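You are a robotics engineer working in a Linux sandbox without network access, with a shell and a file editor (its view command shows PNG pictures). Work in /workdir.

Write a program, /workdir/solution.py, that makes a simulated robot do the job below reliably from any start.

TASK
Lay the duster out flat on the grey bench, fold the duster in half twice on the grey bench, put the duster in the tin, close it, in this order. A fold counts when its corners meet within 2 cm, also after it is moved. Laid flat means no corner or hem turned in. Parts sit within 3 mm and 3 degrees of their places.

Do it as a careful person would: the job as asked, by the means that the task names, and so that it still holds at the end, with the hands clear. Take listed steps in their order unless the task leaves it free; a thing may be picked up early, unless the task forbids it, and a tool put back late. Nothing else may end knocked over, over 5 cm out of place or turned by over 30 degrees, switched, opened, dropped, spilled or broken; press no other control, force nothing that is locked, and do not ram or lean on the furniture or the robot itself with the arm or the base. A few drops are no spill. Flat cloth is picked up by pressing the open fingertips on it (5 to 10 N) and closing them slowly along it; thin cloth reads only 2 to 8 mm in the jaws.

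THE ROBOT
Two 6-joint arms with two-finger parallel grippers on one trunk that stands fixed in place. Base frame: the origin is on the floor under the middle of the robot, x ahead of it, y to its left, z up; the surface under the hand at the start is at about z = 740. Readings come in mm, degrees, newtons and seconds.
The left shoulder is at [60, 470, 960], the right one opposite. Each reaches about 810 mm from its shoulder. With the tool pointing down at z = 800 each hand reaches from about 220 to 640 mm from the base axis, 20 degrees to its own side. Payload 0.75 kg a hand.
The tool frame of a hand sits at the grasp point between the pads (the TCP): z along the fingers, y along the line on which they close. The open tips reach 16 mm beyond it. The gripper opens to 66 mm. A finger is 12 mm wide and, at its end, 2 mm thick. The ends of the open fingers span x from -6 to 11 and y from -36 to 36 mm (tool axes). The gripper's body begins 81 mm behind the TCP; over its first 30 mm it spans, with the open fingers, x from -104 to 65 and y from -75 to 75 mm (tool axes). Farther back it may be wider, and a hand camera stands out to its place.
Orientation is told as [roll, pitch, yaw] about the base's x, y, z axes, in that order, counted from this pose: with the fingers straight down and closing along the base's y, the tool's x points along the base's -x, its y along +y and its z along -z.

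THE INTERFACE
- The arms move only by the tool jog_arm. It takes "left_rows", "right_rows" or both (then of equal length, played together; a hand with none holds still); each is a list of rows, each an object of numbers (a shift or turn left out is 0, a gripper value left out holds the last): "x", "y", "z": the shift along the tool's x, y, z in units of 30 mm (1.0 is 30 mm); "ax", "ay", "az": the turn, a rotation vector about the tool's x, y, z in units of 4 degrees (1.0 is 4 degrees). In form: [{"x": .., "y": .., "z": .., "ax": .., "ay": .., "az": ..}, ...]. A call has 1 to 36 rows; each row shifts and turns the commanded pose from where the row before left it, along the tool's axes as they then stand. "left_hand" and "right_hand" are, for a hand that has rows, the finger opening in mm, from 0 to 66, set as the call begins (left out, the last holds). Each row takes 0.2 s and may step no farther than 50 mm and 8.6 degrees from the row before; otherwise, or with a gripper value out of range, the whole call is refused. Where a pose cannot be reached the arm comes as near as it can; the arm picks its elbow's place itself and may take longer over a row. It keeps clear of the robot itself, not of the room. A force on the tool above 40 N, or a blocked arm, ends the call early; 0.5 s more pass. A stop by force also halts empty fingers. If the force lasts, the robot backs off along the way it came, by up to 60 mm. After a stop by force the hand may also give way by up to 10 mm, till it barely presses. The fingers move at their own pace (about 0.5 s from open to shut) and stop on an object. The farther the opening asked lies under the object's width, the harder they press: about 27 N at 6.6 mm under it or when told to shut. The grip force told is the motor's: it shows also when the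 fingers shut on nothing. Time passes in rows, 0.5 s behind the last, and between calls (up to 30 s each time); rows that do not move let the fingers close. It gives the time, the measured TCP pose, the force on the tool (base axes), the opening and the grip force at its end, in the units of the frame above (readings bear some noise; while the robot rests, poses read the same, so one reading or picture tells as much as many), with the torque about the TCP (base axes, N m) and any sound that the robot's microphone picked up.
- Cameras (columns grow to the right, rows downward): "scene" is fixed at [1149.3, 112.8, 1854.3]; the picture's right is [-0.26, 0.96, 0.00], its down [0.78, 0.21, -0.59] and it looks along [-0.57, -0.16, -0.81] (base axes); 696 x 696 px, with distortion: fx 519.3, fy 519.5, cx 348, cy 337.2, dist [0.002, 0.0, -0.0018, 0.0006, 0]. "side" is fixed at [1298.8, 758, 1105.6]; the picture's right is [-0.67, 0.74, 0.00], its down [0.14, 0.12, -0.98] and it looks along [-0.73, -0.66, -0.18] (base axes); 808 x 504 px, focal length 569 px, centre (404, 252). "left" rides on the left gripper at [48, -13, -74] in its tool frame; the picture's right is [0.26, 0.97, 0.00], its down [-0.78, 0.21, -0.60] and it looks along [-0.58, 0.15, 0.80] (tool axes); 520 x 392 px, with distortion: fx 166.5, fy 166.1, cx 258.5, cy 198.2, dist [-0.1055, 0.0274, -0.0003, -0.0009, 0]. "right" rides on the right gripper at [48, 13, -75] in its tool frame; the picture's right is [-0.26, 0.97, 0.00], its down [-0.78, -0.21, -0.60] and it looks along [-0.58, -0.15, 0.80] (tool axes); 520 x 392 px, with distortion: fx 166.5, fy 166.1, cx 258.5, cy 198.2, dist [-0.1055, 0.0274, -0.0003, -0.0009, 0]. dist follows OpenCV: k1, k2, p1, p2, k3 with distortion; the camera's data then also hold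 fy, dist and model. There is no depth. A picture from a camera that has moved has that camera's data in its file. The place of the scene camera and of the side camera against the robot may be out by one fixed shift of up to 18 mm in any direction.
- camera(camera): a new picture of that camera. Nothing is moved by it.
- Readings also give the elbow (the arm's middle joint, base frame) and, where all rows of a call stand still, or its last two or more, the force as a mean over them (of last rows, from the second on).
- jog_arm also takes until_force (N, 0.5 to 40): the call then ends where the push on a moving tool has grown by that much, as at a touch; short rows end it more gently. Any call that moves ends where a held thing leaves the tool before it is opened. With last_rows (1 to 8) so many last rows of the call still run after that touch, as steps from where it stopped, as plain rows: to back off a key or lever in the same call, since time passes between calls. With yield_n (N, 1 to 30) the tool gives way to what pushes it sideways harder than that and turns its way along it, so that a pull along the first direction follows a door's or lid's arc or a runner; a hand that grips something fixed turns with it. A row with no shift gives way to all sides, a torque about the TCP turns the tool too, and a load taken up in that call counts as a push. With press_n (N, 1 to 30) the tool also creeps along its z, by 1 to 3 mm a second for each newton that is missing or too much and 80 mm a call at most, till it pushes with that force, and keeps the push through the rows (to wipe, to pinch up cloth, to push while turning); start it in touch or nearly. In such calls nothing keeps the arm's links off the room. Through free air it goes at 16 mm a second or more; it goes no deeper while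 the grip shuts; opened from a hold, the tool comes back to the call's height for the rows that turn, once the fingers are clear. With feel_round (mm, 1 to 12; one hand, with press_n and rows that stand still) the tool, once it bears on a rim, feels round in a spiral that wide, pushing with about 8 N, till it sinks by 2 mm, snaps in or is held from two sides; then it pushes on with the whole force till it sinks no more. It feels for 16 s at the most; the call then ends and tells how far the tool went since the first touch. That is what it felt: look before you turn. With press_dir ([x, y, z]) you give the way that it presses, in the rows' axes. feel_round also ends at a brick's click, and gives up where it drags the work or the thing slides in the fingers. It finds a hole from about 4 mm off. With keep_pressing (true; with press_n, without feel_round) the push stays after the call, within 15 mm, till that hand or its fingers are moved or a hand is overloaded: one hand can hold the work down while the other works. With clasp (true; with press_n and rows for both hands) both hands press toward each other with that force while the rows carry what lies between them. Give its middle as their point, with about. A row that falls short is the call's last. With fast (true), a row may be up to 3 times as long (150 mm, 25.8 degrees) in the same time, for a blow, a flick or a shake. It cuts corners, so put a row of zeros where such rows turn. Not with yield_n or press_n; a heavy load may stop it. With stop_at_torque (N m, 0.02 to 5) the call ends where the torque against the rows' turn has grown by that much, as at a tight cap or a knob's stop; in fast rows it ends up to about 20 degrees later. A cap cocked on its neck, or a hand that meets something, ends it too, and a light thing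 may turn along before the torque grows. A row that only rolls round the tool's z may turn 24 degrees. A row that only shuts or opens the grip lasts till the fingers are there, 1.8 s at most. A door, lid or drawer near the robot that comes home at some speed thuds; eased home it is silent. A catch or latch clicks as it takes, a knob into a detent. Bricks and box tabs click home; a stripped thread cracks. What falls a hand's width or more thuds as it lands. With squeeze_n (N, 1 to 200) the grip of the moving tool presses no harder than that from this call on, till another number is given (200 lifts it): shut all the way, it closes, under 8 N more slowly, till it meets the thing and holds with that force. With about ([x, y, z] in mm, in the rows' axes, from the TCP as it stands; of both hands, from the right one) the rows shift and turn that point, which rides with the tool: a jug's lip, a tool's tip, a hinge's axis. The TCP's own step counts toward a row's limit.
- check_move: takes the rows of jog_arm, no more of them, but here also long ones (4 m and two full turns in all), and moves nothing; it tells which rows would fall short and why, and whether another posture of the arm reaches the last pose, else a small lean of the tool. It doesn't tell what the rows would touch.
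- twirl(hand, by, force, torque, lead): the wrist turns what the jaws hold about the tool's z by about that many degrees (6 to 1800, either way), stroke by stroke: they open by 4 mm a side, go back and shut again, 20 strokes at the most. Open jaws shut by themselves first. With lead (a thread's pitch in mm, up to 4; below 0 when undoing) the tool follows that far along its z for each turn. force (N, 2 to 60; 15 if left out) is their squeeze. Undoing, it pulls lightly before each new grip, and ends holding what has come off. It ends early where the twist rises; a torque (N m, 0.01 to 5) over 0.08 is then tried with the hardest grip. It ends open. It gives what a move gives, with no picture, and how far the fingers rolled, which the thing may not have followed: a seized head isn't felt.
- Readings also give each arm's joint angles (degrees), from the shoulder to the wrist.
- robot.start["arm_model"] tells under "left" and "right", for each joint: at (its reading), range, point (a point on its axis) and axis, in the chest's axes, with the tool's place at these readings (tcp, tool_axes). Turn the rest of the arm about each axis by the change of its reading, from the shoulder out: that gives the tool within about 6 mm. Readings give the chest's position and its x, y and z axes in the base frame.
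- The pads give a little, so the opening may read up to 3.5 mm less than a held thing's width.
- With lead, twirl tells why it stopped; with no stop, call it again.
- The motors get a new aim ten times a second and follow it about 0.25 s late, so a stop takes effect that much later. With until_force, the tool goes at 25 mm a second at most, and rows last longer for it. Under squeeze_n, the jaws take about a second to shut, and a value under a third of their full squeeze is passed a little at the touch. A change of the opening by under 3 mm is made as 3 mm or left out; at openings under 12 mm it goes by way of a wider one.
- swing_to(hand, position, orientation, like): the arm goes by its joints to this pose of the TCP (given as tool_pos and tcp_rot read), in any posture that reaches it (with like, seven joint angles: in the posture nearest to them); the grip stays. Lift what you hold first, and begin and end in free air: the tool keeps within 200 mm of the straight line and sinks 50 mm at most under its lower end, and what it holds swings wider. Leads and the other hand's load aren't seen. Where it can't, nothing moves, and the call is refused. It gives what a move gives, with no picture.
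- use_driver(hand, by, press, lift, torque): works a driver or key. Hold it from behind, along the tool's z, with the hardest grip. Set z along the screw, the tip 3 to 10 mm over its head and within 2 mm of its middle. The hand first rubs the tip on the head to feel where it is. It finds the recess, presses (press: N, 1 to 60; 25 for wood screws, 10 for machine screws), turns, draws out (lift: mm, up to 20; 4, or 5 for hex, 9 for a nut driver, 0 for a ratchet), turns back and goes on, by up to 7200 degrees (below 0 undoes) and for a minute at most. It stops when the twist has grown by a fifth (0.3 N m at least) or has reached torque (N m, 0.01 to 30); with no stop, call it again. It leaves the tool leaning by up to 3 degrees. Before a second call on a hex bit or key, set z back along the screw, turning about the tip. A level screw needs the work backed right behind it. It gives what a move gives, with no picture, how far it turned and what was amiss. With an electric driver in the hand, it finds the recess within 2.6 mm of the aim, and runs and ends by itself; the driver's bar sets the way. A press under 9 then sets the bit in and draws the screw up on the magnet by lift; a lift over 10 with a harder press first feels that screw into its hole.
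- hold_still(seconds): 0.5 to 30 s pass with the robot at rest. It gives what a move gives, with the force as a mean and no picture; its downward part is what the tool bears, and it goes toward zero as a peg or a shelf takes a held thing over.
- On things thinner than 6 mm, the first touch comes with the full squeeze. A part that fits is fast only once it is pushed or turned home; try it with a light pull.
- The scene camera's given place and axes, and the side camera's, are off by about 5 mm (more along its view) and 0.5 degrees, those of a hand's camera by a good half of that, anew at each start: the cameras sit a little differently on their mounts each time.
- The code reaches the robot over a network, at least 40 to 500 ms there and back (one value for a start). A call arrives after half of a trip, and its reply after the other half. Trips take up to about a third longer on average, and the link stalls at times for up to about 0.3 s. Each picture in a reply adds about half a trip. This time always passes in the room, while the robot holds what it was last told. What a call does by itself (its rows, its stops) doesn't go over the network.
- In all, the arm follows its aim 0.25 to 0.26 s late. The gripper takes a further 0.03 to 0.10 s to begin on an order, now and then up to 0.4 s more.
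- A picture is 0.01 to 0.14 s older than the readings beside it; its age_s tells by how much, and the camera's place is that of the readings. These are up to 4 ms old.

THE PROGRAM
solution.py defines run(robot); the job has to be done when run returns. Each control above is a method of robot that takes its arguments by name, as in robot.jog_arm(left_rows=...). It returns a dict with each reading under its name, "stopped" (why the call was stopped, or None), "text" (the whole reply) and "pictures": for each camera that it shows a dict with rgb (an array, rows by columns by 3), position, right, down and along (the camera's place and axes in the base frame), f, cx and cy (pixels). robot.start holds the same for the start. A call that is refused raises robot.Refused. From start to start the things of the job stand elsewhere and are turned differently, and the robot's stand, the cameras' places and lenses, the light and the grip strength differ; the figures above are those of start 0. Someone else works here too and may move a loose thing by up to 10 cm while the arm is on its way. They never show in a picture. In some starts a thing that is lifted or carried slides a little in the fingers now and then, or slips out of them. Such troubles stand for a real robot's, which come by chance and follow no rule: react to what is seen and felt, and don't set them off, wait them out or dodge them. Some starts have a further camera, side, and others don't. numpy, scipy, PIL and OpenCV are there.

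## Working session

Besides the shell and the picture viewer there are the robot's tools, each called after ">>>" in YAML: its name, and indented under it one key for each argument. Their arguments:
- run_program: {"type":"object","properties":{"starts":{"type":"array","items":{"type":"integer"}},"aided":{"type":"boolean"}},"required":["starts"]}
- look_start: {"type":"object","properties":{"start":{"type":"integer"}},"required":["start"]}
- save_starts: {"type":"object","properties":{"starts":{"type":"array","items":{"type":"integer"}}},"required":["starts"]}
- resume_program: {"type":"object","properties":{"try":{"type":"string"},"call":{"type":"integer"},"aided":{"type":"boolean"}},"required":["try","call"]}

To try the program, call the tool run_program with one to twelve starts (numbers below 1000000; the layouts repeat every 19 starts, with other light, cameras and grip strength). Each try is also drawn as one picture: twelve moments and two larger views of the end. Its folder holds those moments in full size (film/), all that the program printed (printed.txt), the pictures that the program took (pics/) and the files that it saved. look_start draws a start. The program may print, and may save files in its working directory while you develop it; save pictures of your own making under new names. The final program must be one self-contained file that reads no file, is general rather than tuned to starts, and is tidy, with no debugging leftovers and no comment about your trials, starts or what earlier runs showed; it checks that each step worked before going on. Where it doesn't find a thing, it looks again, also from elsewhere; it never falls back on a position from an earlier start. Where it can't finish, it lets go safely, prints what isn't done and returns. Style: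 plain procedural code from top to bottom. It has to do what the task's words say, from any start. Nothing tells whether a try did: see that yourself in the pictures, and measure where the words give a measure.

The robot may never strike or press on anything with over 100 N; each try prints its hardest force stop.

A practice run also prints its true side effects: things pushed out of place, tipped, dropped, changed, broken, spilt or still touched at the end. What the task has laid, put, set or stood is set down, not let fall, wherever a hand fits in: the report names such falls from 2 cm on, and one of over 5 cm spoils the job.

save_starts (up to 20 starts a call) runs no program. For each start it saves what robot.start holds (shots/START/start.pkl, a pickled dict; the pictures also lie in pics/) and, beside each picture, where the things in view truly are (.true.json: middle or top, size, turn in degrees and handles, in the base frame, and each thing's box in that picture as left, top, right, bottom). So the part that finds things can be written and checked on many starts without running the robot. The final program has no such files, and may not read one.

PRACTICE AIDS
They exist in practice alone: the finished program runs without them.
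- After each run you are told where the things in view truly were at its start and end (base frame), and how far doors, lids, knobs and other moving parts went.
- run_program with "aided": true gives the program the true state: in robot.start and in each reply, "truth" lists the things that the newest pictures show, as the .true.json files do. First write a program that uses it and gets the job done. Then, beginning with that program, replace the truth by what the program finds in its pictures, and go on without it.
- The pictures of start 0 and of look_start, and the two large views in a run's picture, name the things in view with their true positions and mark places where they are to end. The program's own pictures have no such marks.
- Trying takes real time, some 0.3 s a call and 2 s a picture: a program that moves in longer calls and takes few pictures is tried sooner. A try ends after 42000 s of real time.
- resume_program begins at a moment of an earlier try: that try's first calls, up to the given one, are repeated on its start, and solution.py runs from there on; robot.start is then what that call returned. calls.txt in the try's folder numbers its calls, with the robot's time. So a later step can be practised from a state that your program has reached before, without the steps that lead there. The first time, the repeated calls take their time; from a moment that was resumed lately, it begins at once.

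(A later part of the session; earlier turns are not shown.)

View /workdir/pics/m_scene.png

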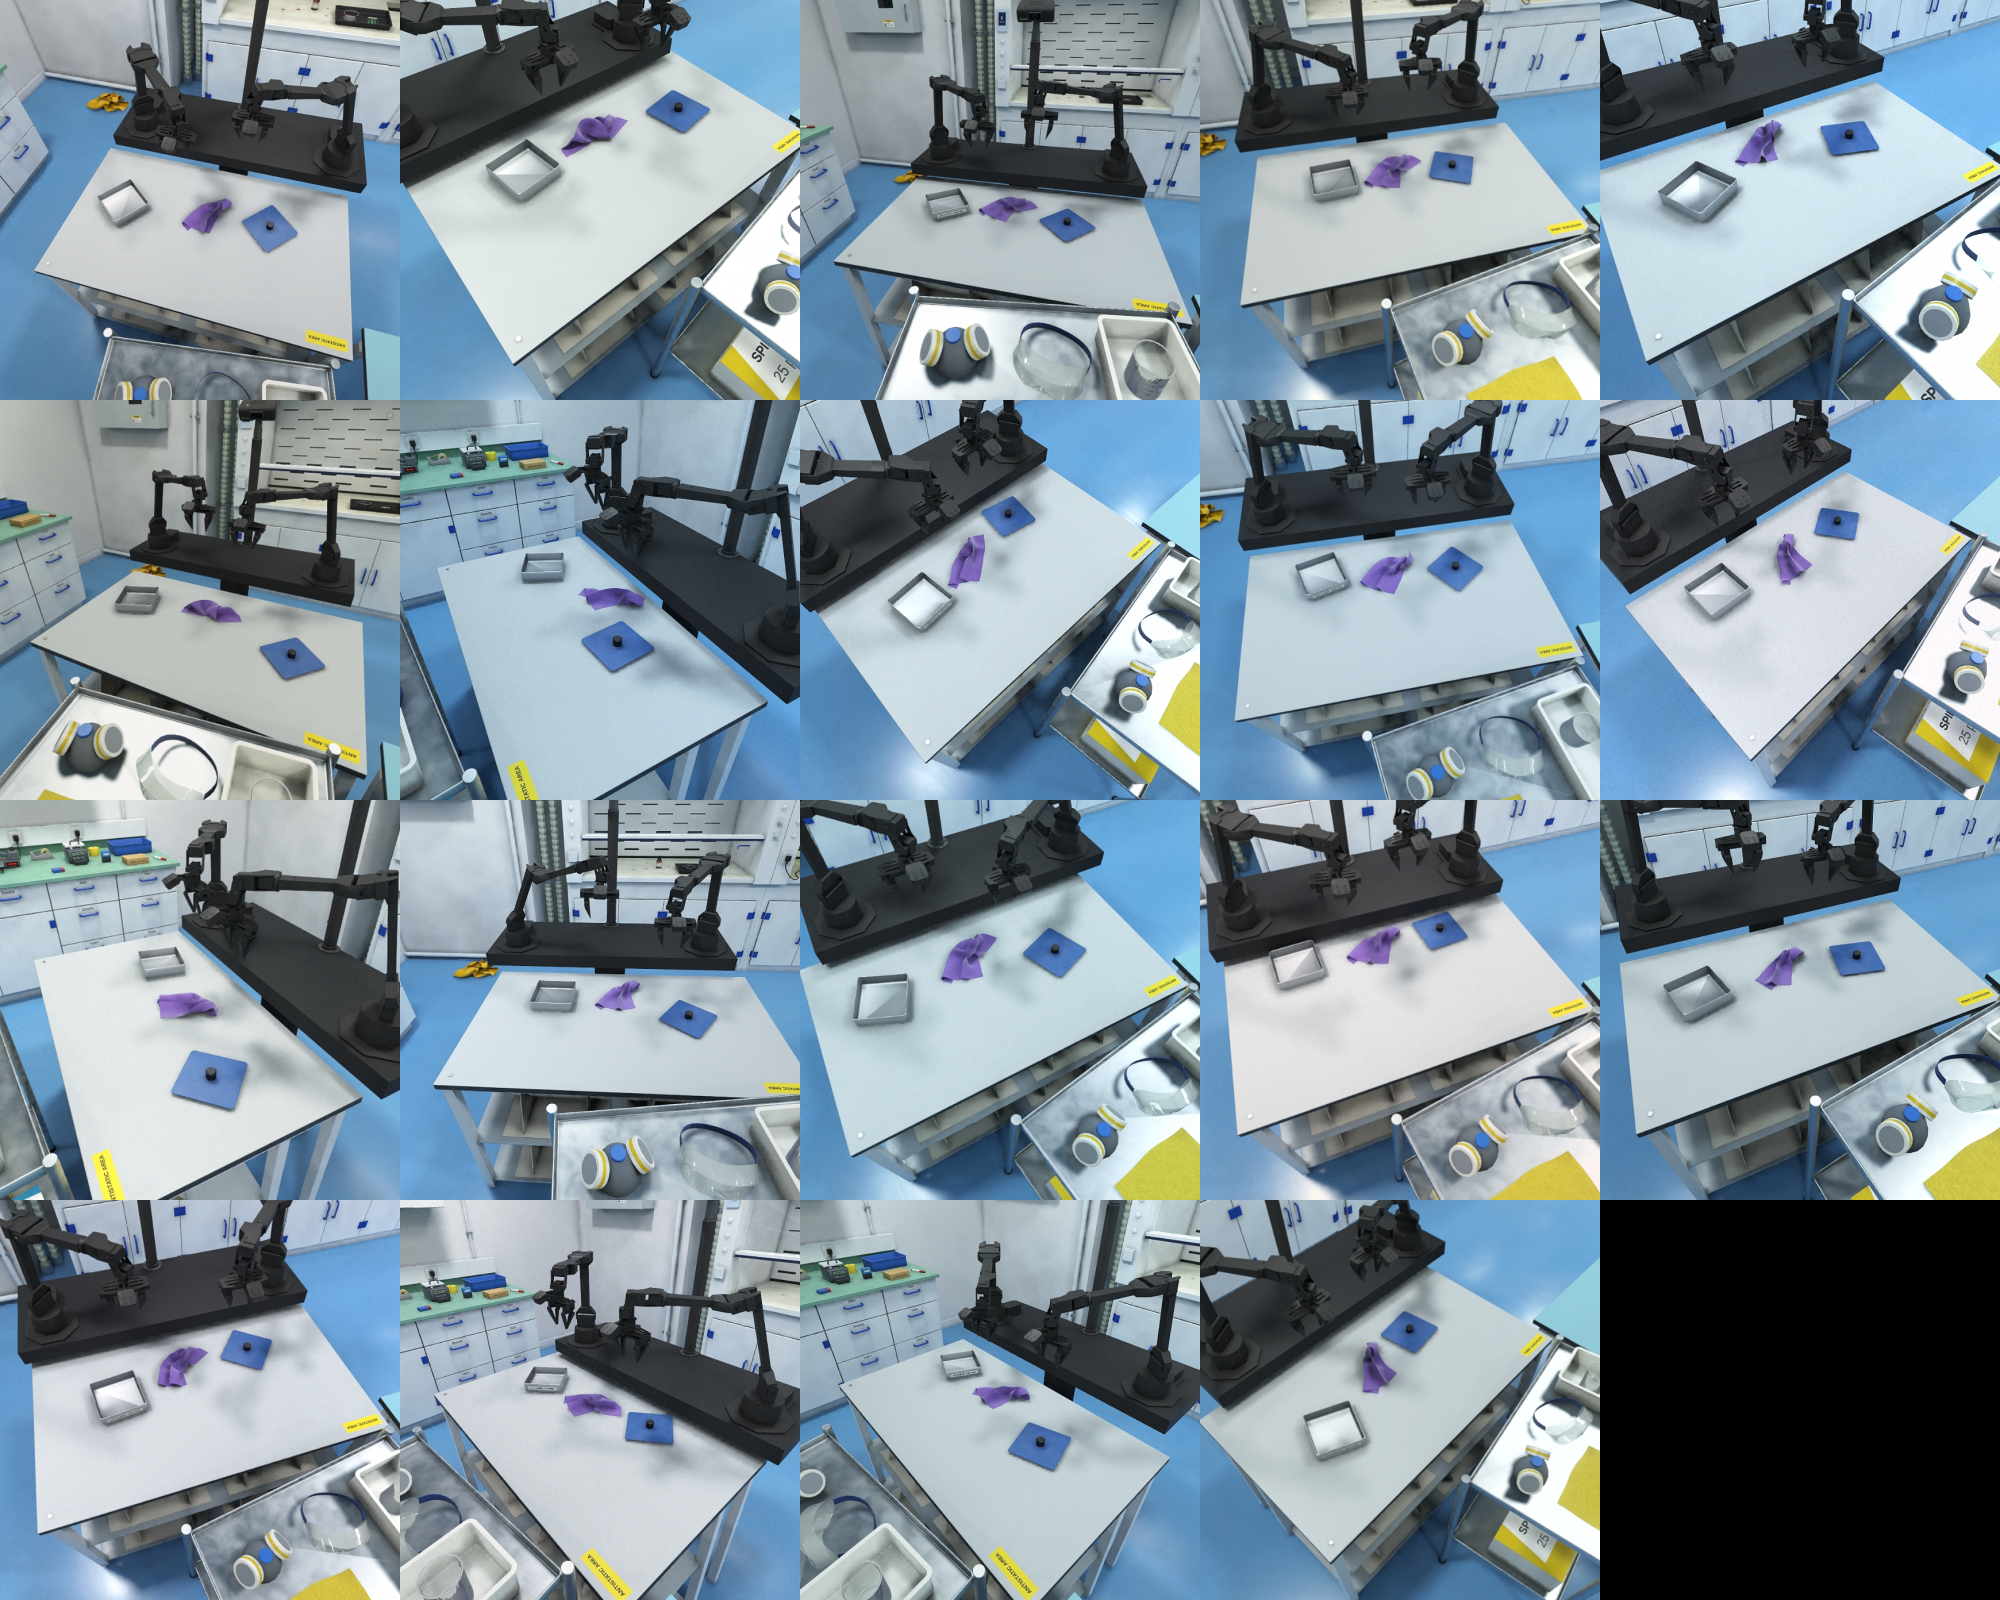

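View /workdir/pics/m_crop.png

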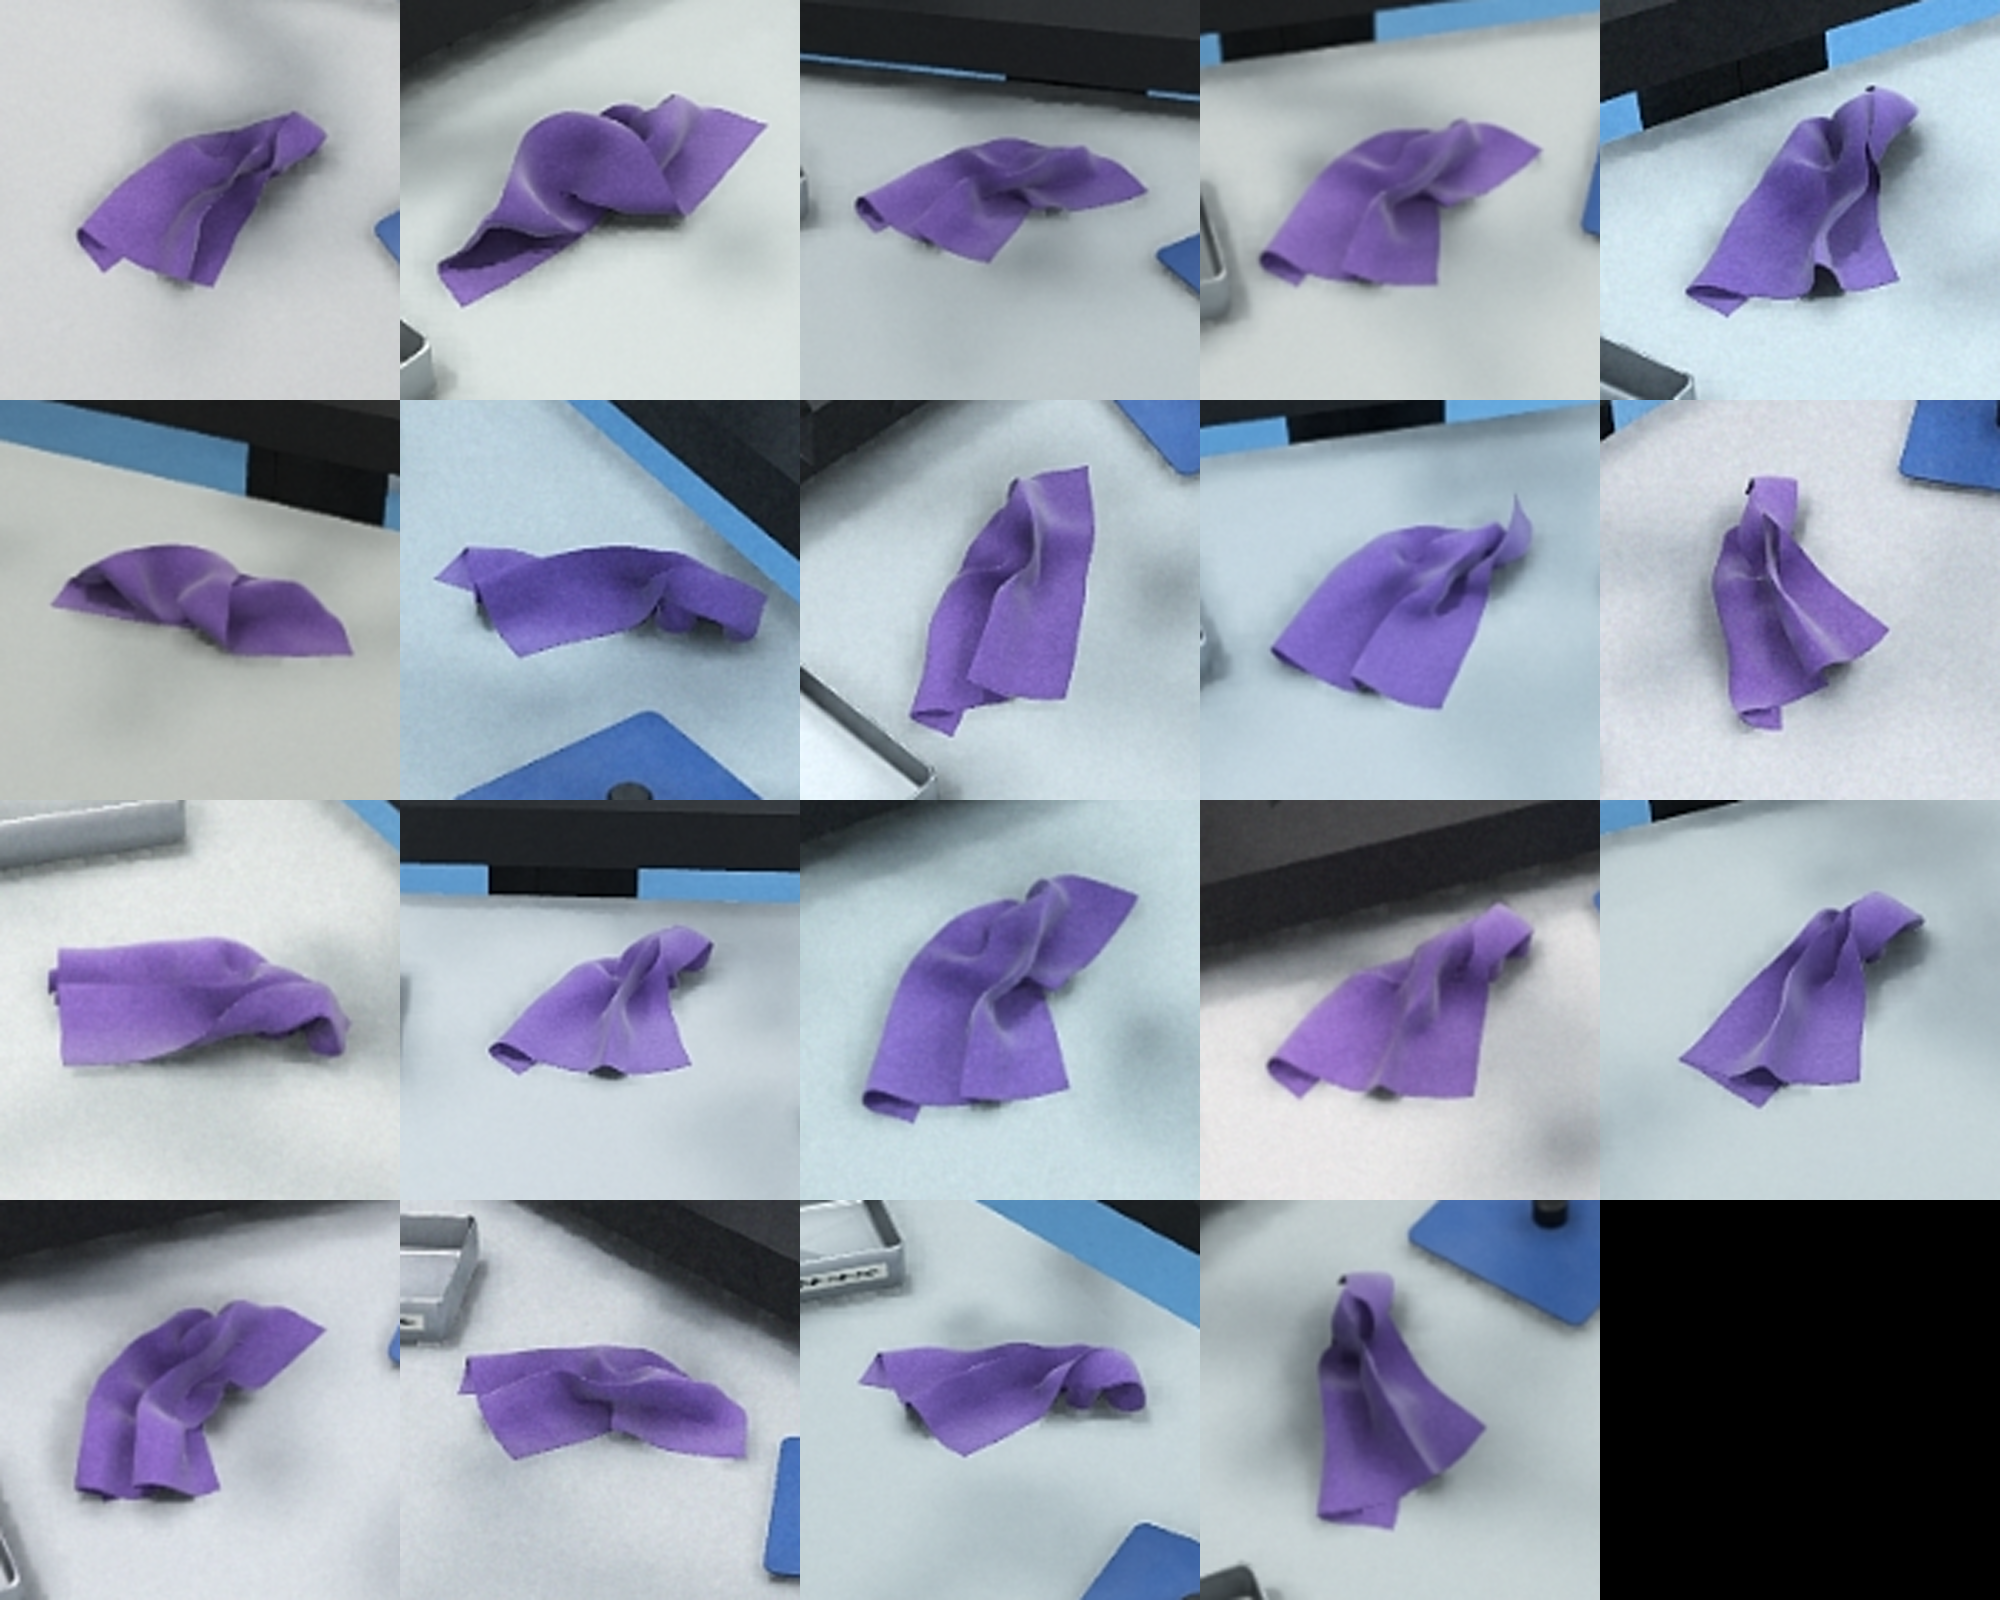

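```bash
mkdir -p /workdir/dev; cd /workdir; cat > dev/base0.py <<'EOF'
import math, pickle, time
import numpy as np, cv2
from scipy.spatial.transform import Rotation as Rot
np.set_printoptions(precision=1, suppress=True, linewidth=200)
DOWN = np.diag([-1.0, 1.0, -1.0])
LOG = []
class S: pass
def rot_of(rpy): return Rot.from_euler('xyz', rpy, degrees=True).as_matrix() @ DOWN
def rpy_of(R): return Rot.from_matrix(R @ DOWN).as_euler('xyz', degrees=True)
def pose(h): return np.array(S.r[h+'_tool_pos'], float), rot_of(S.r[h+'_tcp_rot'])
def init(robot):
    S.robot = robot; S.r = robot.start
    S.cmd = {h: pose(h) for h in ('left', 'right')}
def keep(tag, r):
    if 'left_tool_pos' in r: S.r = r
    LOG.append((tag, {k: v for k, v in r.items()}))
    return r
def show(tag, h):
    r = S.r
    print(tag, h, 't', r['time'], 'pos', r[h+'_tool_pos'], 'rot', r[h+'_tcp_rot'], 'cmd', S.cmd[h][0], rpy_of(S.cmd[h][1]), 'F', r[h+'_wrist_force'], 'gap', r[h+'_finger_gap'], r[h+'_grip_force'], 'stop', r['stopped'], list(r.get('pictures', {})))
def rows_to(start, poses):
    p, R = start; rows = []
    for q, Q in poses:
        d = R.T @ (q - p) / 30; a = Rot.from_matrix(R.T @ Q).as_rotvec(degrees=True) / 4
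        rows.append(dict(x=d[0], y=d[1], z=d[2], ax=a[0], ay=a[1], az=a[2])); p, R = q, Q
    return [{k: float(v) for k, v in r.items()} for r in rows]
def line(a, b, n):
    v = Rot.from_matrix(a[1].T @ b[1]).as_rotvec()
    return [(a[0] + (b[0]-a[0])*t, a[1] @ Rot.from_rotvec(v*t).as_matrix()) for t in np.arange(1, n+1)/n]
def steps(a, b, step=30, turn=7):
    return max(1, math.ceil(np.linalg.norm(b[0]-a[0])/step), math.ceil(Rot.from_matrix(a[1].T @ b[1]).magnitude()*57.3/turn))
def move(goals, step=30, rest=0, tag='', **kw):
    goals = {h: (np.array(g[0], float), g[1]) for h, g in goals.items()}
    n = max(steps(S.cmd[h], g, step) for h, g in goals.items())
    args = {h+'_rows': rows_to(S.cmd[h], line(S.cmd[h], g, n) + [g]*rest) for h, g in goals.items()}
    keep(tag, S.robot.jog_arm(**args, **kw))
    for h, g in goals.items():
        S.cmd[h] = g; show(tag, h)
    return S.r
def snap(cam, tag=''):
    r = S.robot.camera(camera=cam); keep(tag, r); return r['pictures'][cam]
def dump(): pickle.dump(LOG, open('log.pkl', 'wb'))
EOF
cat dev/base0.py > solution.py; cat >> solution.py <<'EOF'
def run(robot):
    init(robot)
    t0=time.time()
    L='left'
    for i in range(2):
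        r=move({L: S.cmd[L]}, tag='zero')
    print(r['text']); print(r.keys())
    move({L: ([400,200,900], rot_of([0,0,0]))}, tag='a')
    for i in range(3):
        r=move({L: S.cmd[L]}, tag='zero')
    print('wall', time.time()-t0)
    r=robot.camera(camera='left'); print(r['text'], r.keys()); keep('c',r)
    print('wall', time.time()-t0)
    snap('scene')
    move({L: ([600,200,800], rot_of([0,0,0]))}, tag='b')
    move({L: ([600,380,800], rot_of([0,0,0]))}, tag='b')
    snap('left'); snap('scene'); snap('side')
    print('wall', time.time()-t0)
    r=move({L: ([600,380,735], rot_of([0,0,0]))}, step=4, tag='touch', until_force=5)
    print(r['text'])
    r=move({L: S.cmd[L]}, tag='zero')
    r=move({L: S.cmd[L]}, rest=8, tag='press', press_n=7)
    print(r['text'])
    snap('left'); snap('side')
    r=move({L: S.cmd[L]}, tag='zero')
    r=move({L: (S.cmd[L][0]+[0,0,80], S.cmd[L][1])}, tag='up')
    print(robot.check_move(left_rows=[dict(x=-5)])['text'])
    print(r.get('truth'))
    print('wall', time.time()-t0)
    dump()
EOF
python3 -c "import mujoco; print(mujoco.__version__)"
```

```text
3.10.0
```

>>> run_program:
  starts: [0]
  aided: true

```text
start 0: the program ran to its end; ended at 19 s after 21 calls; force stops 0; side effects: none; picture: runs/002_start0/film.png
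truly, at the start (base frame, mm): duster middle [447.0, -36.0, 756.0], its own corners [[350.0, 13.0, 746.0], [440.0, -22.0, 741.0], [552.0, -108.0, 741.0], [541.0, -14.0, 741.0]], 34% lying open; grey bench top [530.0, -40.0, 740.0], turned -90.0 degrees; box top [499.0, -421.0, 744.0], turned 51.0 degrees; tin middle [499.0, -421.0, 762.0], turned 51.0 degrees; blue lid middle [447.0, 228.0, 757.0], turned -44.0 degrees
truly, at the end (base frame, mm): duster middle [447.0, -36.0, 756.0], its own corners [[350.0, 13.0, 746.0], [440.0, -22.0, 741.0], [552.0, -108.0, 741.0], [541.0, -14.0, 741.0]], 34% lying open; grey bench top [530.0, -40.0, 740.0], turned -90.0 degrees; box top [499.0, -421.0, 744.0], turned 51.0 degrees; tin middle [499.0, -421.0, 762.0], turned 51.0 degrees; blue lid middle [447.0, 228.0, 757.0], turned -44.0 degrees; etch cell leaflet middle [739.0, 210.0, 508.0], turned -90.0 degrees
 tool got
zero left t 14.9 pos [597.4, 376.1, 756.8] rot [-0.9, 0.0, 0.1] cmd [600. 380. 735.] [0. 0. 0.] F [1.1, 0.0, 0.8] gap 66.0 0.0 stop None []
press left t 17.2 pos [598.2, 376.0, 756.5] rot [-0.8, -0.2, 0.3] cmd [600. 380. 735.] [0. 0. 0.] F [-8.4, 1.1, 10.5] gap 66.0 0.1 stop None []
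time: 17.2
left_tool_pos: [598.2, 376.0, 756.5]
left_tcp_rot: [-0.8, -0.2, 0.3]
left_wrist_force: [-8.4, 1.1, 10.5]
left_mean force: [-6.31, 0.76, 7.55]
left_moment: [0.32, 0.15, 0.21]
left_finger_gap: 66.0
left_grip_force: 0.1
left_joint angles: [9.6, 53.6, 0.0, 63.0, 0.9, 63.2, 9.5]
left_elbow: [333.0, 424.1, 1090.1]
right_tool_pos: [366.5, -199.9, 1017.6]
right_tcp_rot: [-0.7, 0.9, 0.3]
right_wrist_force: [-0.2, -1.5, -0.9]
right_mean force: [-0.58, -0.35, -0.07]
right_moment: [0.03, -0.01, -0.06]
right_finger_gap: 66.0
right_grip_force: 0.2
right_joint angles: [41.3, 10.6, 0.0, 84.4, 0.1, 86.1, 41.0]
right_elbow: [145.0, -394.9, 1244.0]
left joints allow a turn about the tool's z of: [180.0, -160.0]
chest position: [-0.5, -0.1, 960.2]
chest axes: [[1.0, 0.0, 0.0003], [0.0, 1.0, 0.0001], [-0.0003, -0.0001, 1.0]]
zero left t 18.2 pos [598.2, 376.0, 756.5] rot [-0.8, -0.2, 0.3] cmd [600. 380. 735.] [0. 0. 0.] F [-8.7, 1.1, 11.1] gap 66.0 0.1 stop None []
up left t 19.4 pos [592.2, 376.7, 813.6] rot [-0.6, 1.4, 0.2] cmd [600. 380. 815.] [0. 0. 0.] F [1.0, -0.3, -2.1] gap 66.0 0.1 stop None []
left hand would fall short: row 1 (row 1: joint 2 at its end (1 is at the shoulder); short by 93.0 mm and 0.0 degrees; no clear posture reaches the last pose from here)
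[{'name': 'duster', 'centre': [447.0, -36.0, 756.0], 'corners': [[350.0, 13.0, 746.0], [529.0, -138.0, 741.0], [541.0, -14.0, 741.0], [374.0, 51.0, 759.0]], 'top_z': 788.0, 'own_corners': [[350.0, 13.0, 746.0], [440.0, -22.0, 741.0], [552.0, -108.0, 741.0], [541.0, -14.0, 741.0]], 'lies_open': 0.34}, {'name': 'grey bench', 'top': [530.0, -40.0, 740.0], 'size': [1180.0, 680.0], 'yaw': -90.0}, {'name': 'box', 'top': [499.0, -421.0, 744.0], 'size': [164.0, 164.0], 'yaw': 51.0}, {'name': 'tin', 'centre': [499.0, -421.0, 762.0], 'size': [170.0, 170.0, 45.0], 'yaw': 51.0, 'tilt': 0, 'foot_top_z': [740.0, 785.0]}, {'name': 'blue lid', 'centre': [447.0, 228.0, 757.0], 'size': [174.0, 174.0, 34.0], 'yaw': -44.0, 'tilt': 0, 'foot_top_z': [740.0, 774.0]}, {'name': 'etch cell leaflet', 'centre': [739.0, 210.0, 508.0], 'size': [420.0, 193.0, 265.0], 'yaw': -90.0, 'tilt': 0, 'foot_top_z': [375.0, 640.0]}]
wall 58.8113579750061
```

```bash
cd /workdir; ls runs runs/002_start0 runs/002_start0/*/; cut -c1-230 runs/002_start0/printed.txt | grep -v '^right_\|^chest\|^left_[a-z]*\( angles\|_gap\|_force\)\?:' | head -60; cat runs/002_start0/calls.txt | cut -c1-150
```

```text
runs:
002_start0

runs/002_start0:
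calls.txt
film
film.png
log.pkl
pics
printed.txt
solution.py

runs/002_start0/film/:
00_0s.png
01_0s.png
02_5s.png
03_5s.png
04_6s.png
05_6s.png
06_10s.png
07_10s.png
08_17s.png
09_17s.png
10_19s.png
11_19s.png

runs/002_start0/pics/:
000_left.json
000_left.png
000_right.json
000_right.png
000_scene.json
000_scene.png
000_side.json
000_side.png
008_left.json
008_left.png
009_scene.json
009_scene.png
012_left.json
012_left.png
013_scene.json
013_scene.png
014_side.json
014_side.png
019_left.json
019_left.png
020_side.json
020_side.png
zero left t 0.8 pos [280.9, 71.3, 1074.5] rot [1.0, 0.5, -0.2] cmd [ 280.7   71.6 1074.5] [ 1.1  0.6 -0.2] F [0.1, 0.1, -0.2] gap 66.0 0.1 stop None []
zero left t 1.6 pos [280.9, 71.3, 1074.5] rot [1.0, 0.5, -0.2] cmd [ 280.7   71.6 1074.5] [ 1.1  0.6 -0.2] F [0.2, -0.8, 0.6] gap 66.0 0.2 stop None []
time: 1.6
left_tool_pos: [280.9, 71.3, 1074.5]
left_tcp_rot: [1.0, 0.5, -0.2]
left_mean force: [0.67, -0.92, 0.22]
left joints allow a turn about the tool's z of: [230.0, -110.0]
dict_keys(['stopped', 'text', 'time', 'left_tool_pos', 'left_tcp_rot', 'left_wrist_force', 'left_mean force', 'left_moment', 'left_finger_gap', 'left_grip_force', 'left_joint angles', 'left_elbow', 'right_tool_pos', 'right_tcp_rot
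a left t 3.9 pos [401.0, 197.0, 906.8] rot [-0.4, -0.3, 0.2] cmd [400. 200. 900.] [0. 0. 0.] F [0.3, -0.2, 1.3] gap 66.0 0.1 stop None []
zero left t 4.7 pos [401.0, 197.0, 906.4] rot [-0.5, -0.3, 0.2] cmd [400. 200. 900.] [0. 0. 0.] F [0.6, -0.2, 0.4] gap 66.0 0.1 stop None []
zero left t 5.5 pos [400.9, 197.1, 906.3] rot [-0.5, -0.2, 0.2] cmd [400. 200. 900.] [0. 0. 0.] F [0.7, -0.4, 1.7] gap 66.0 0.0 stop None []
zero left t 6.2 pos [400.7, 197.1, 906.1] rot [-0.4, -0.2, 0.2] cmd [400. 200. 900.] [0. 0. 0.] F [-0.2, -0.3, 1.5] gap 66.0 0.1 stop None []
wall 15.690465450286865
taken dict_keys(['stopped', 'text', 'taken', 'truth', 'pictures'])
wall 17.057180643081665
b left t 8.6 pos [593.9, 197.5, 797.7] rot [0.0, 1.2, 0.2] cmd [600. 200. 800.] [0. 0. 0.] F [-5.8, 1.8, 1.5] gap 66.0 0.0 stop None []
b left t 10.4 pos [594.1, 376.8, 787.0] rot [-0.6, 1.6, 0.4] cmd [600. 380. 800.] [0. 0. 0.] F [7.5, -1.5, -1.5] gap 66.0 0.1 stop None []
wall 33.01563763618469
touch left t 14.1 pos [597.4, 376.1, 756.7] rot [-0.9, 0.0, 0.1] cmd [600. 380. 735.] [0. 0. 0.] F [0.4, -0.9, 1.4] gap 66.0 0.1 stop stopped in row 15 (left hand): the force on the tool changed by as much as was asked; the comman
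time: 14.1
left_tool_pos: [597.4, 376.1, 756.7]
left_tcp_rot: [-0.9, 0.0, 0.1]
left joints allow a turn about the tool's z of: [180.0, -160.0]
stopped in row 15 (left hand): the force on the tool changed by as much as was asked; the commanded pose now lies on the row's line, as far along as the tool got
zero left t 14.9 pos [597.4, 376.1, 756.8] rot [-0.9, 0.0, 0.1] cmd [600. 380. 735.] [0. 0. 0.] F [1.1, 0.0, 0.8] gap 66.0 0.0 stop None []
press left t 17.2 pos [598.2, 376.0, 756.5] rot [-0.8, -0.2, 0.3] cmd [600. 380. 735.] [0. 0. 0.] F [-8.4, 1.1, 10.5] gap 66.0 0.1 stop None []
time: 17.2
left_tool_pos: [598.2, 376.0, 756.5]
left_tcp_rot: [-0.8, -0.2, 0.3]
left_mean force: [-6.31, 0.76, 7.55]
left joints allow a turn about the tool's z of: [180.0, -160.0]
zero left t 18.2 pos [598.2, 376.0, 756.5] rot [-0.8, -0.2, 0.3] cmd [600. 380. 735.] [0. 0. 0.] F [-8.7, 1.1, 11.1] gap 66.0 0.1 stop None []
up left t 19.4 pos [592.2, 376.7, 813.6] rot [-0.6, 1.4, 0.2] cmd [600. 380. 815.] [0. 0. 0.] F [1.0, -0.3, -2.1] gap 66.0 0.1 stop None []
left hand would fall short: row 1 (row 1: joint 2 at its end (1 is at the shoulder); short by 93.0 mm and 0.0 degrees; no clear posture reaches the last pose from here)
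[{'name': 'duster', 'centre': [447.0, -36.0, 756.0], 'corners': [[350.0, 13.0, 746.0], [529.0, -138.0, 741.0], [541.0, -14.0, 741.0], [374.0, 51.0, 759.0]], 'top_z': 788.0, 'own_corners': [[350.0, 13.0, 746.0], [440.0, -22.0, 741.
wall 58.8113579750061
1 0.8 s jog_arm
2 1.6 s jog_arm
3 3.9 s jog_arm
4 4.7 s jog_arm
5 5.5 s jog_arm
6 6.2 s jog_arm
7 6.3 s camera
8 6.4 s camera
9 8.6 s jog_arm
10 10.4 s jog_arm
11 10.4 s camera
12 10.5 s camera
13 10.6 s camera
14 14.1 s jog_arm
15 14.9 s jog_arm
16 17.2 s jog_arm
17 17.3 s camera
18 17.4 s camera
19 18.2 s jog_arm
20 19.4 s jog_arm
21 19.4 s check_move
```

```bash
cd /workdir; cat > dev/mont.py <<'EOF'
import sys, numpy as np, cv2
from PIL import Image
# mont.py out cols width file[:x0,y0,x1,y1] ...
out, cols, w = sys.argv[1], int(sys.argv[2]), int(sys.argv[3])
L=[]
for a in sys.argv[4:]:
    f,_,c=a.partition(':')
    im=np.array(Image.open(f).convert('RGB'))
    if c:
        x0,y0,x1,y1=map(int,c.split(',')); im=im[y0:y1,x0:x1]
    im=cv2.resize(im,(w,int(im.shape[0]*w/im.shape[1])),interpolation=cv2.INTER_CUBIC if w>im.shape[1] else cv2.INTER_AREA)
    cv2.putText(im,f.split('/')[-1][:-4],(3,14),0,0.45,(255,0,0),1)
    L.append(im)
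rows=[]
for i in range(0,len(L),cols):
    r=L[i:i+cols]; h=max(x.shape[0] for x in r)
    R=np.zeros((h,w*cols,3),np.uint8)
    for j,x in enumerate(r): R[:x.shape[0],j*w:(j+1)*w]=x
    rows.append(R)
Image.fromarray(np.vstack(rows)).save('/workdir/pics/'+out+'.png')
EOF
P=runs/002_start0/pics; python3 dev/mont.py m 2 700 $P/008_left.png $P/019_left.png $P/020_side.png:300,150,700,480 $P/009_scene.png:150,130,650,500
```

```text
(no output)
```

View /workdir/pics/m.png

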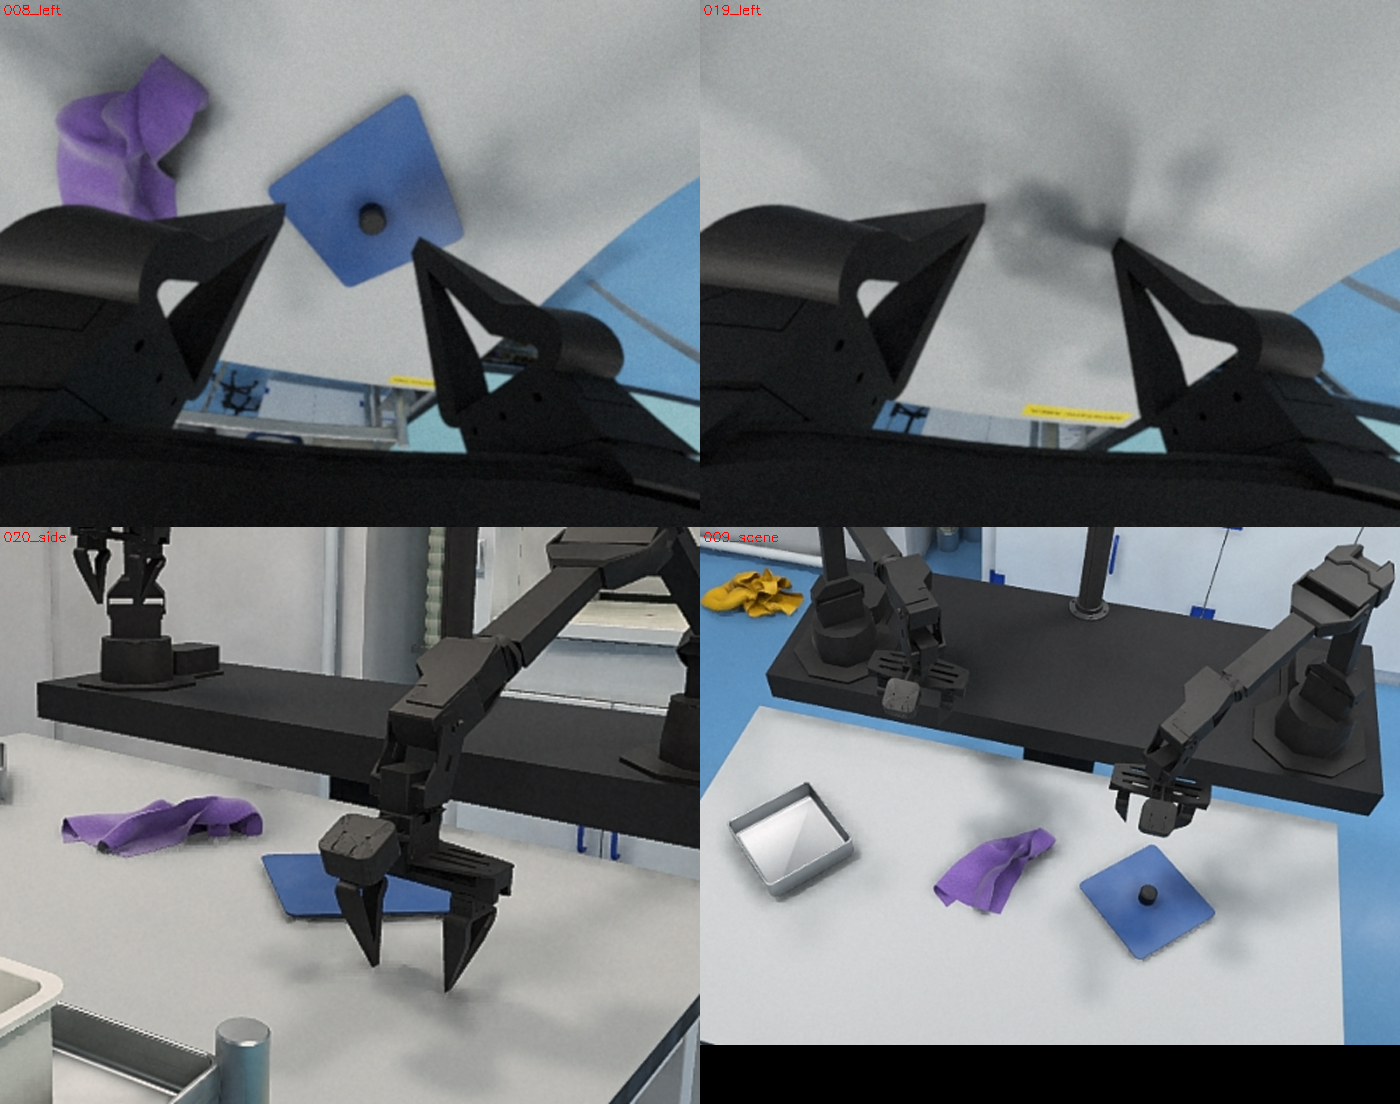

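```bash
cd /workdir; cat > dev/geo0.py <<'EOF'
BENCH = 740.0
def cam_axes(pic): return np.array([pic['right'], pic['down'], pic['along']], float)
def project(pic, pts):
    c = (np.asarray(pts, float) - pic['position']) @ cam_axes(pic).T
    z = np.maximum(c[..., 2], 1e-3)
    x, y = c[..., 0]/z, c[..., 1]/z
    k1, k2, p1, p2, k3 = pic.get('dist', np.zeros(5))
    r2 = np.minimum(x*x + y*y, 20); g = 1 + k1*r2 + k2*r2*r2 + k3*r2**3
    u = x*g + 2*p1*x*y + p2*(r2 + 2*x*x); v = y*g + p1*(r2 + 2*y*y) + 2*p2*x*y
    return np.stack([pic['cx'] + pic['f']*u, pic['cy'] + pic.get('fy', pic['f'])*v], -1)
def rays(pic, px):
    K = np.array([[pic['f'], 0, pic['cx']], [0, pic.get('fy', pic['f']), pic['cy']], [0, 0, 1]], float)
    n = cv2.undistortPointsIter(np.asarray(px, float).reshape(-1, 1, 2), K, np.array(pic.get('dist', np.zeros(5)), float), None, None, (3, 40, 1e-6)).reshape(-1, 2)
    return np.c_[n, np.ones(len(n))] @ cam_axes(pic)
def on_plane(pic, px, z):
    d = rays(pic, px); p = np.asarray(pic['position'], float)
    return p + d * ((z - p[2]) / d[:, 2])[:, None]
def top_view(pic, c, half, z=BENCH+1, mm=1.0, img=None):
    g = np.arange(-half, half, mm) + mm/2
    X, Y = np.meshgrid(c[0] + g, c[1] + g, indexing='ij')
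    uv = project(pic, np.stack([X, Y, np.full_like(X, z)], -1)).astype(np.float32)
    return cv2.remap(pic['rgb'] if img is None else img, uv[..., 0], uv[..., 1], cv2.INTER_CUBIC)
EOF
cat > dev/t1.py <<'EOF'
exec(open('dev/base0.py').read()); exec(open('dev/geo0.py').read())
import json
from PIL import Image
L=[]
for i in [0,1,3,4,5,6,7,8,9,10,11,13,14,15,17,18]:
    s=pickle.load(open(f'shots/{i}/start.pkl','rb'))
    t=json.load(open(f'shots/{i}/pics/000_scene.true.json'))['things'][0]
    c=t['centre']; im=top_view(s['pictures']['scene'],c,180).copy()
    for k,q in enumerate(t['own_corners']):
        u=(int(q[1]-c[1]+180),int(q[0]-c[0]+180)); cv2.circle(im,u,3,(255,0,0),-1); cv2.putText(im,f'{k}:{q[2]-740:.0f}',(u[0]+4,u[1]),0,0.45,(255,255,0),1)
    cv2.putText(im,str(i),(5,20),0,0.7,(255,0,0),2)
    L.append(im)
Image.fromarray(np.vstack([np.hstack(L[r*4:r*4+4]) for r in range(4)])).save('pics/m.png')
EOF
python3 dev/t1.py
```

```text
(no output)
```

View /workdir/pics/m.png

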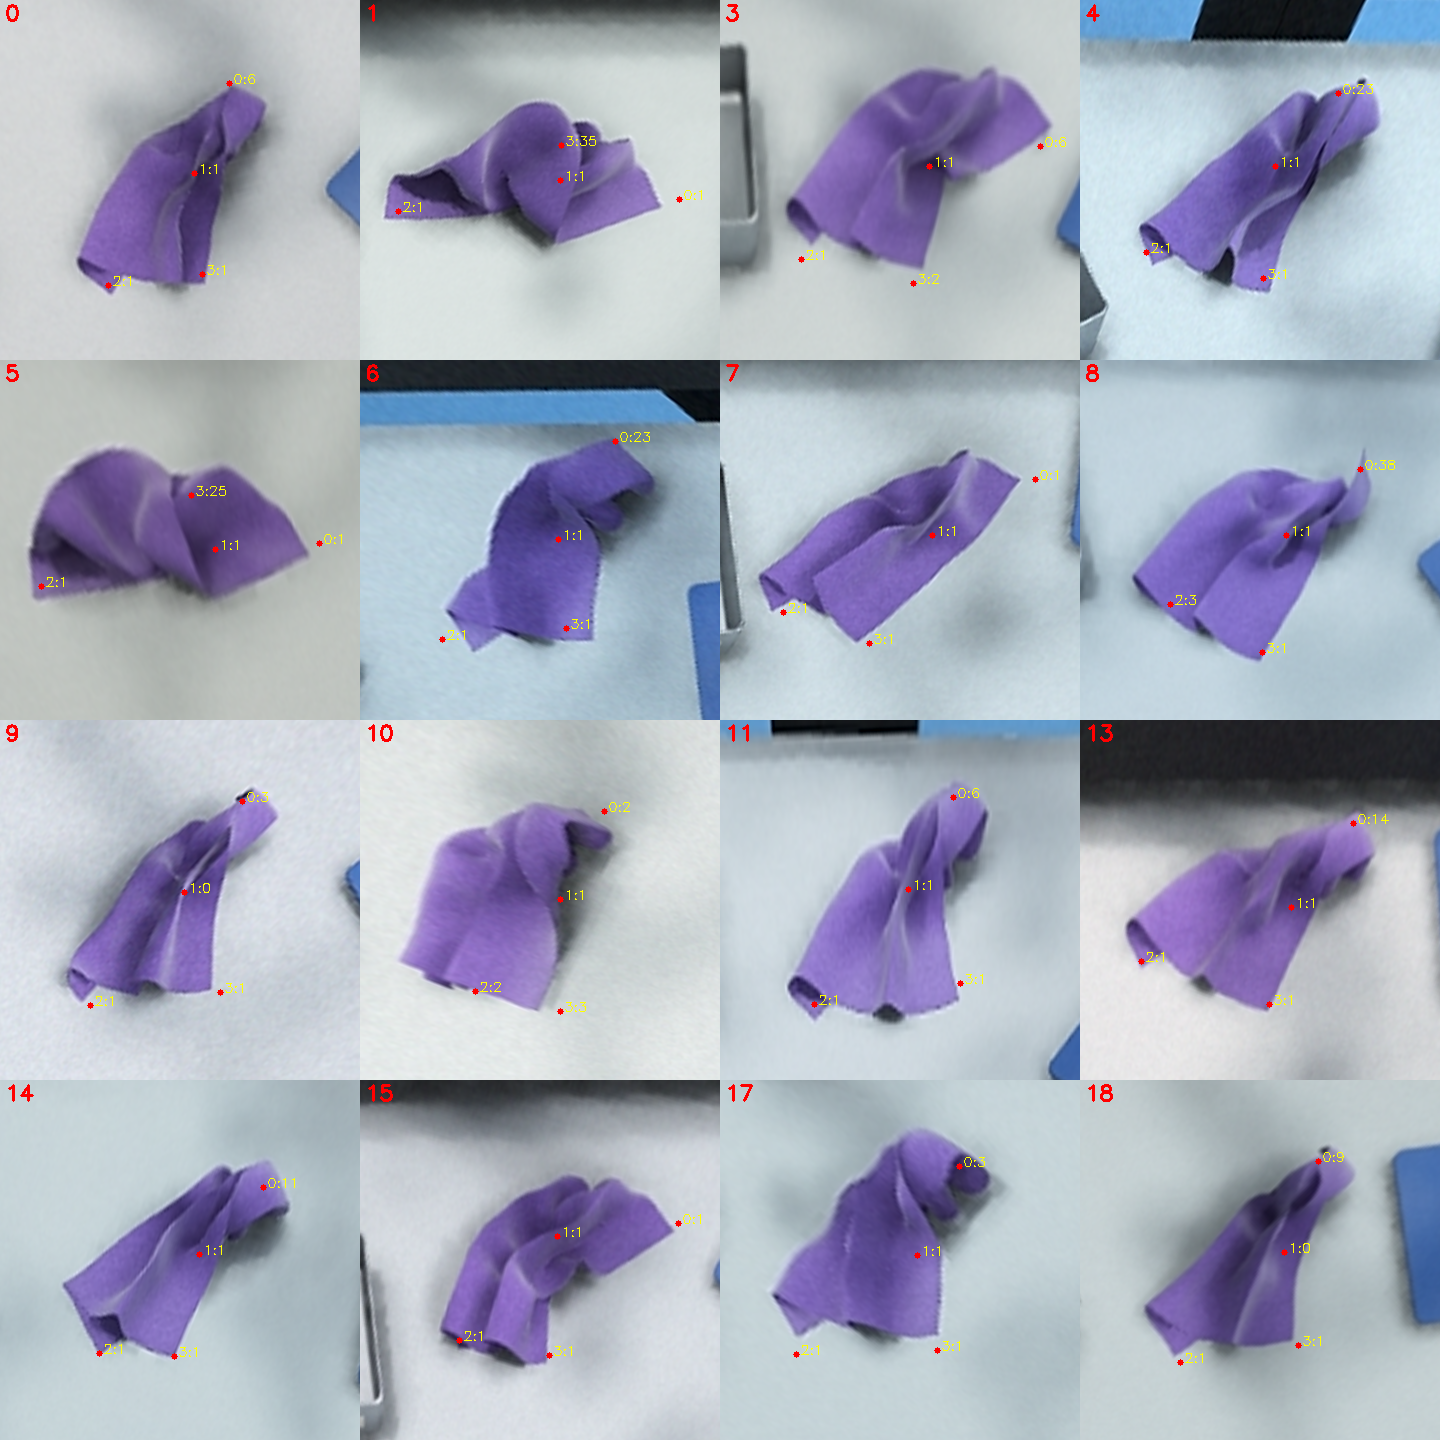

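```bash
cd /workdir; cat > dev/base1.py <<'EOF'
L, R_ = 'left', 'right'
SH = {'left': np.array([60, 470, 960.]), 'right': np.array([60, -470, 960.])}
def unit(v): v=np.asarray(v,float); return v/np.linalg.norm(v)
def ori(yaw, tilt=0): return rot_of([0, -tilt, yaw])
def tip_pose(p, Rm): return (np.array(p, float) - 16*Rm[:, 2], Rm)
def goto(goals, tol=1.5, tries=3, tag='', **kw):
    move({h: (g[0] + S.off.get(h, 0), g[1]) for h, g in goals.items()}, tag=tag, **kw)
    for i in range(tries):
        err = {h: g[0] - pose(h)[0] for h, g in goals.items()}
        if max(np.linalg.norm(e) for e in err.values()) < tol: break
        move({h: (S.cmd[h][0] + e, S.cmd[h][1]) for h, e in err.items()}, tag=tag+'+')
S.off = {}
def shift(hs, d, tag='', **kw):
    return move({h: (S.cmd[h][0] + np.array(d, float), S.cmd[h][1]) for h in hs}, tag=tag, **kw)
def grip(h, w, tag='grip', rest=1, **kw):
    return move({h: S.cmd[h]}, rest=rest, tag=tag, **{h+'_hand': w}, **kw)
def truth(name='duster'):
    for tag, r in LOG[::-1] + [('s', S.robot.start)]:
        for t in r.get('truth') or []:
            if t['name'] == name: return t
def look(*cams, tag=''):
    for c in cams: snap(c, tag)
    t = truth()
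    if t: print('   TRUTH', tag, t['own_corners'], t['top_z'], t['lies_open'], {k: v for k, v in t.items() if k not in ('name','centre','corners','own_corners','top_z','lies_open')})
def show(tag, h):
    r = S.r
    print(f"{tag:8s}{h[0]} t{r['time']:.1f} p{r[h+'_tool_pos']} r{r[h+'_tcp_rot']} e{np.array(r[h+'_tool_pos'])-S.cmd[h][0]} F{r[h+'_wrist_force']} g{r[h+'_finger_gap']}/{r[h+'_grip_force']} {(r['stopped'] or '')[:60]}".replace(', ', ' '))
EOF
cat dev/base0.py dev/geo0.py dev/base1.py > solution.py; cat >> solution.py <<'EOF'
def pinch(h, c, b, yaw, tilt, inset=28, w=40):
    Rm = ori(yaw, tilt); p = np.array([*(np.array(c[:2]) + inset*unit(b)), 740.])
    move({h: tip_pose(p+[0,0,100], Rm)}, tag='over', **{h+'_hand': w})
    goto({h: tip_pose(p+[0,0,25], Rm)}, tag='hover')
    look(h, tag='hover')
    shift([h], [0,0,-38], step=8, tag='down')
    look(h, tag='down')
    grip(h, w, press_n=7, rest=4, tag='press')
    grip(h, 0, press_n=7, rest=8, squeeze_n=200, tag='shut')
    look(h, 'side', tag='shut')
    shift([h], [0,0,50], step=8, tag='lift')
    look(h, 'side', tag='lift')
def run(robot):
    init(robot)
    try:
        c = truth()['own_corners']
        pinch(L, c[0], [-0.15,-1], -98, 0)
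        pinch(R_, c[3], [-0.8,-0.6], 40, 25)
        move({L: tip_pose([400,130,900], ori(-120)), R_: tip_pose([450,-30,900], ori(0,15))}, step=15, tag='up')
        look('side','scene', tag='up')
        move({L: tip_pose([380,125,1030], ori(-135)), R_: tip_pose([380,-65,1030], ori(-45,0))}, step=15, tag='up2')
        look('side','scene', 'left', 'right', tag='up2')
    finally:
        dump()
EOF
```

```text
(no output)
```

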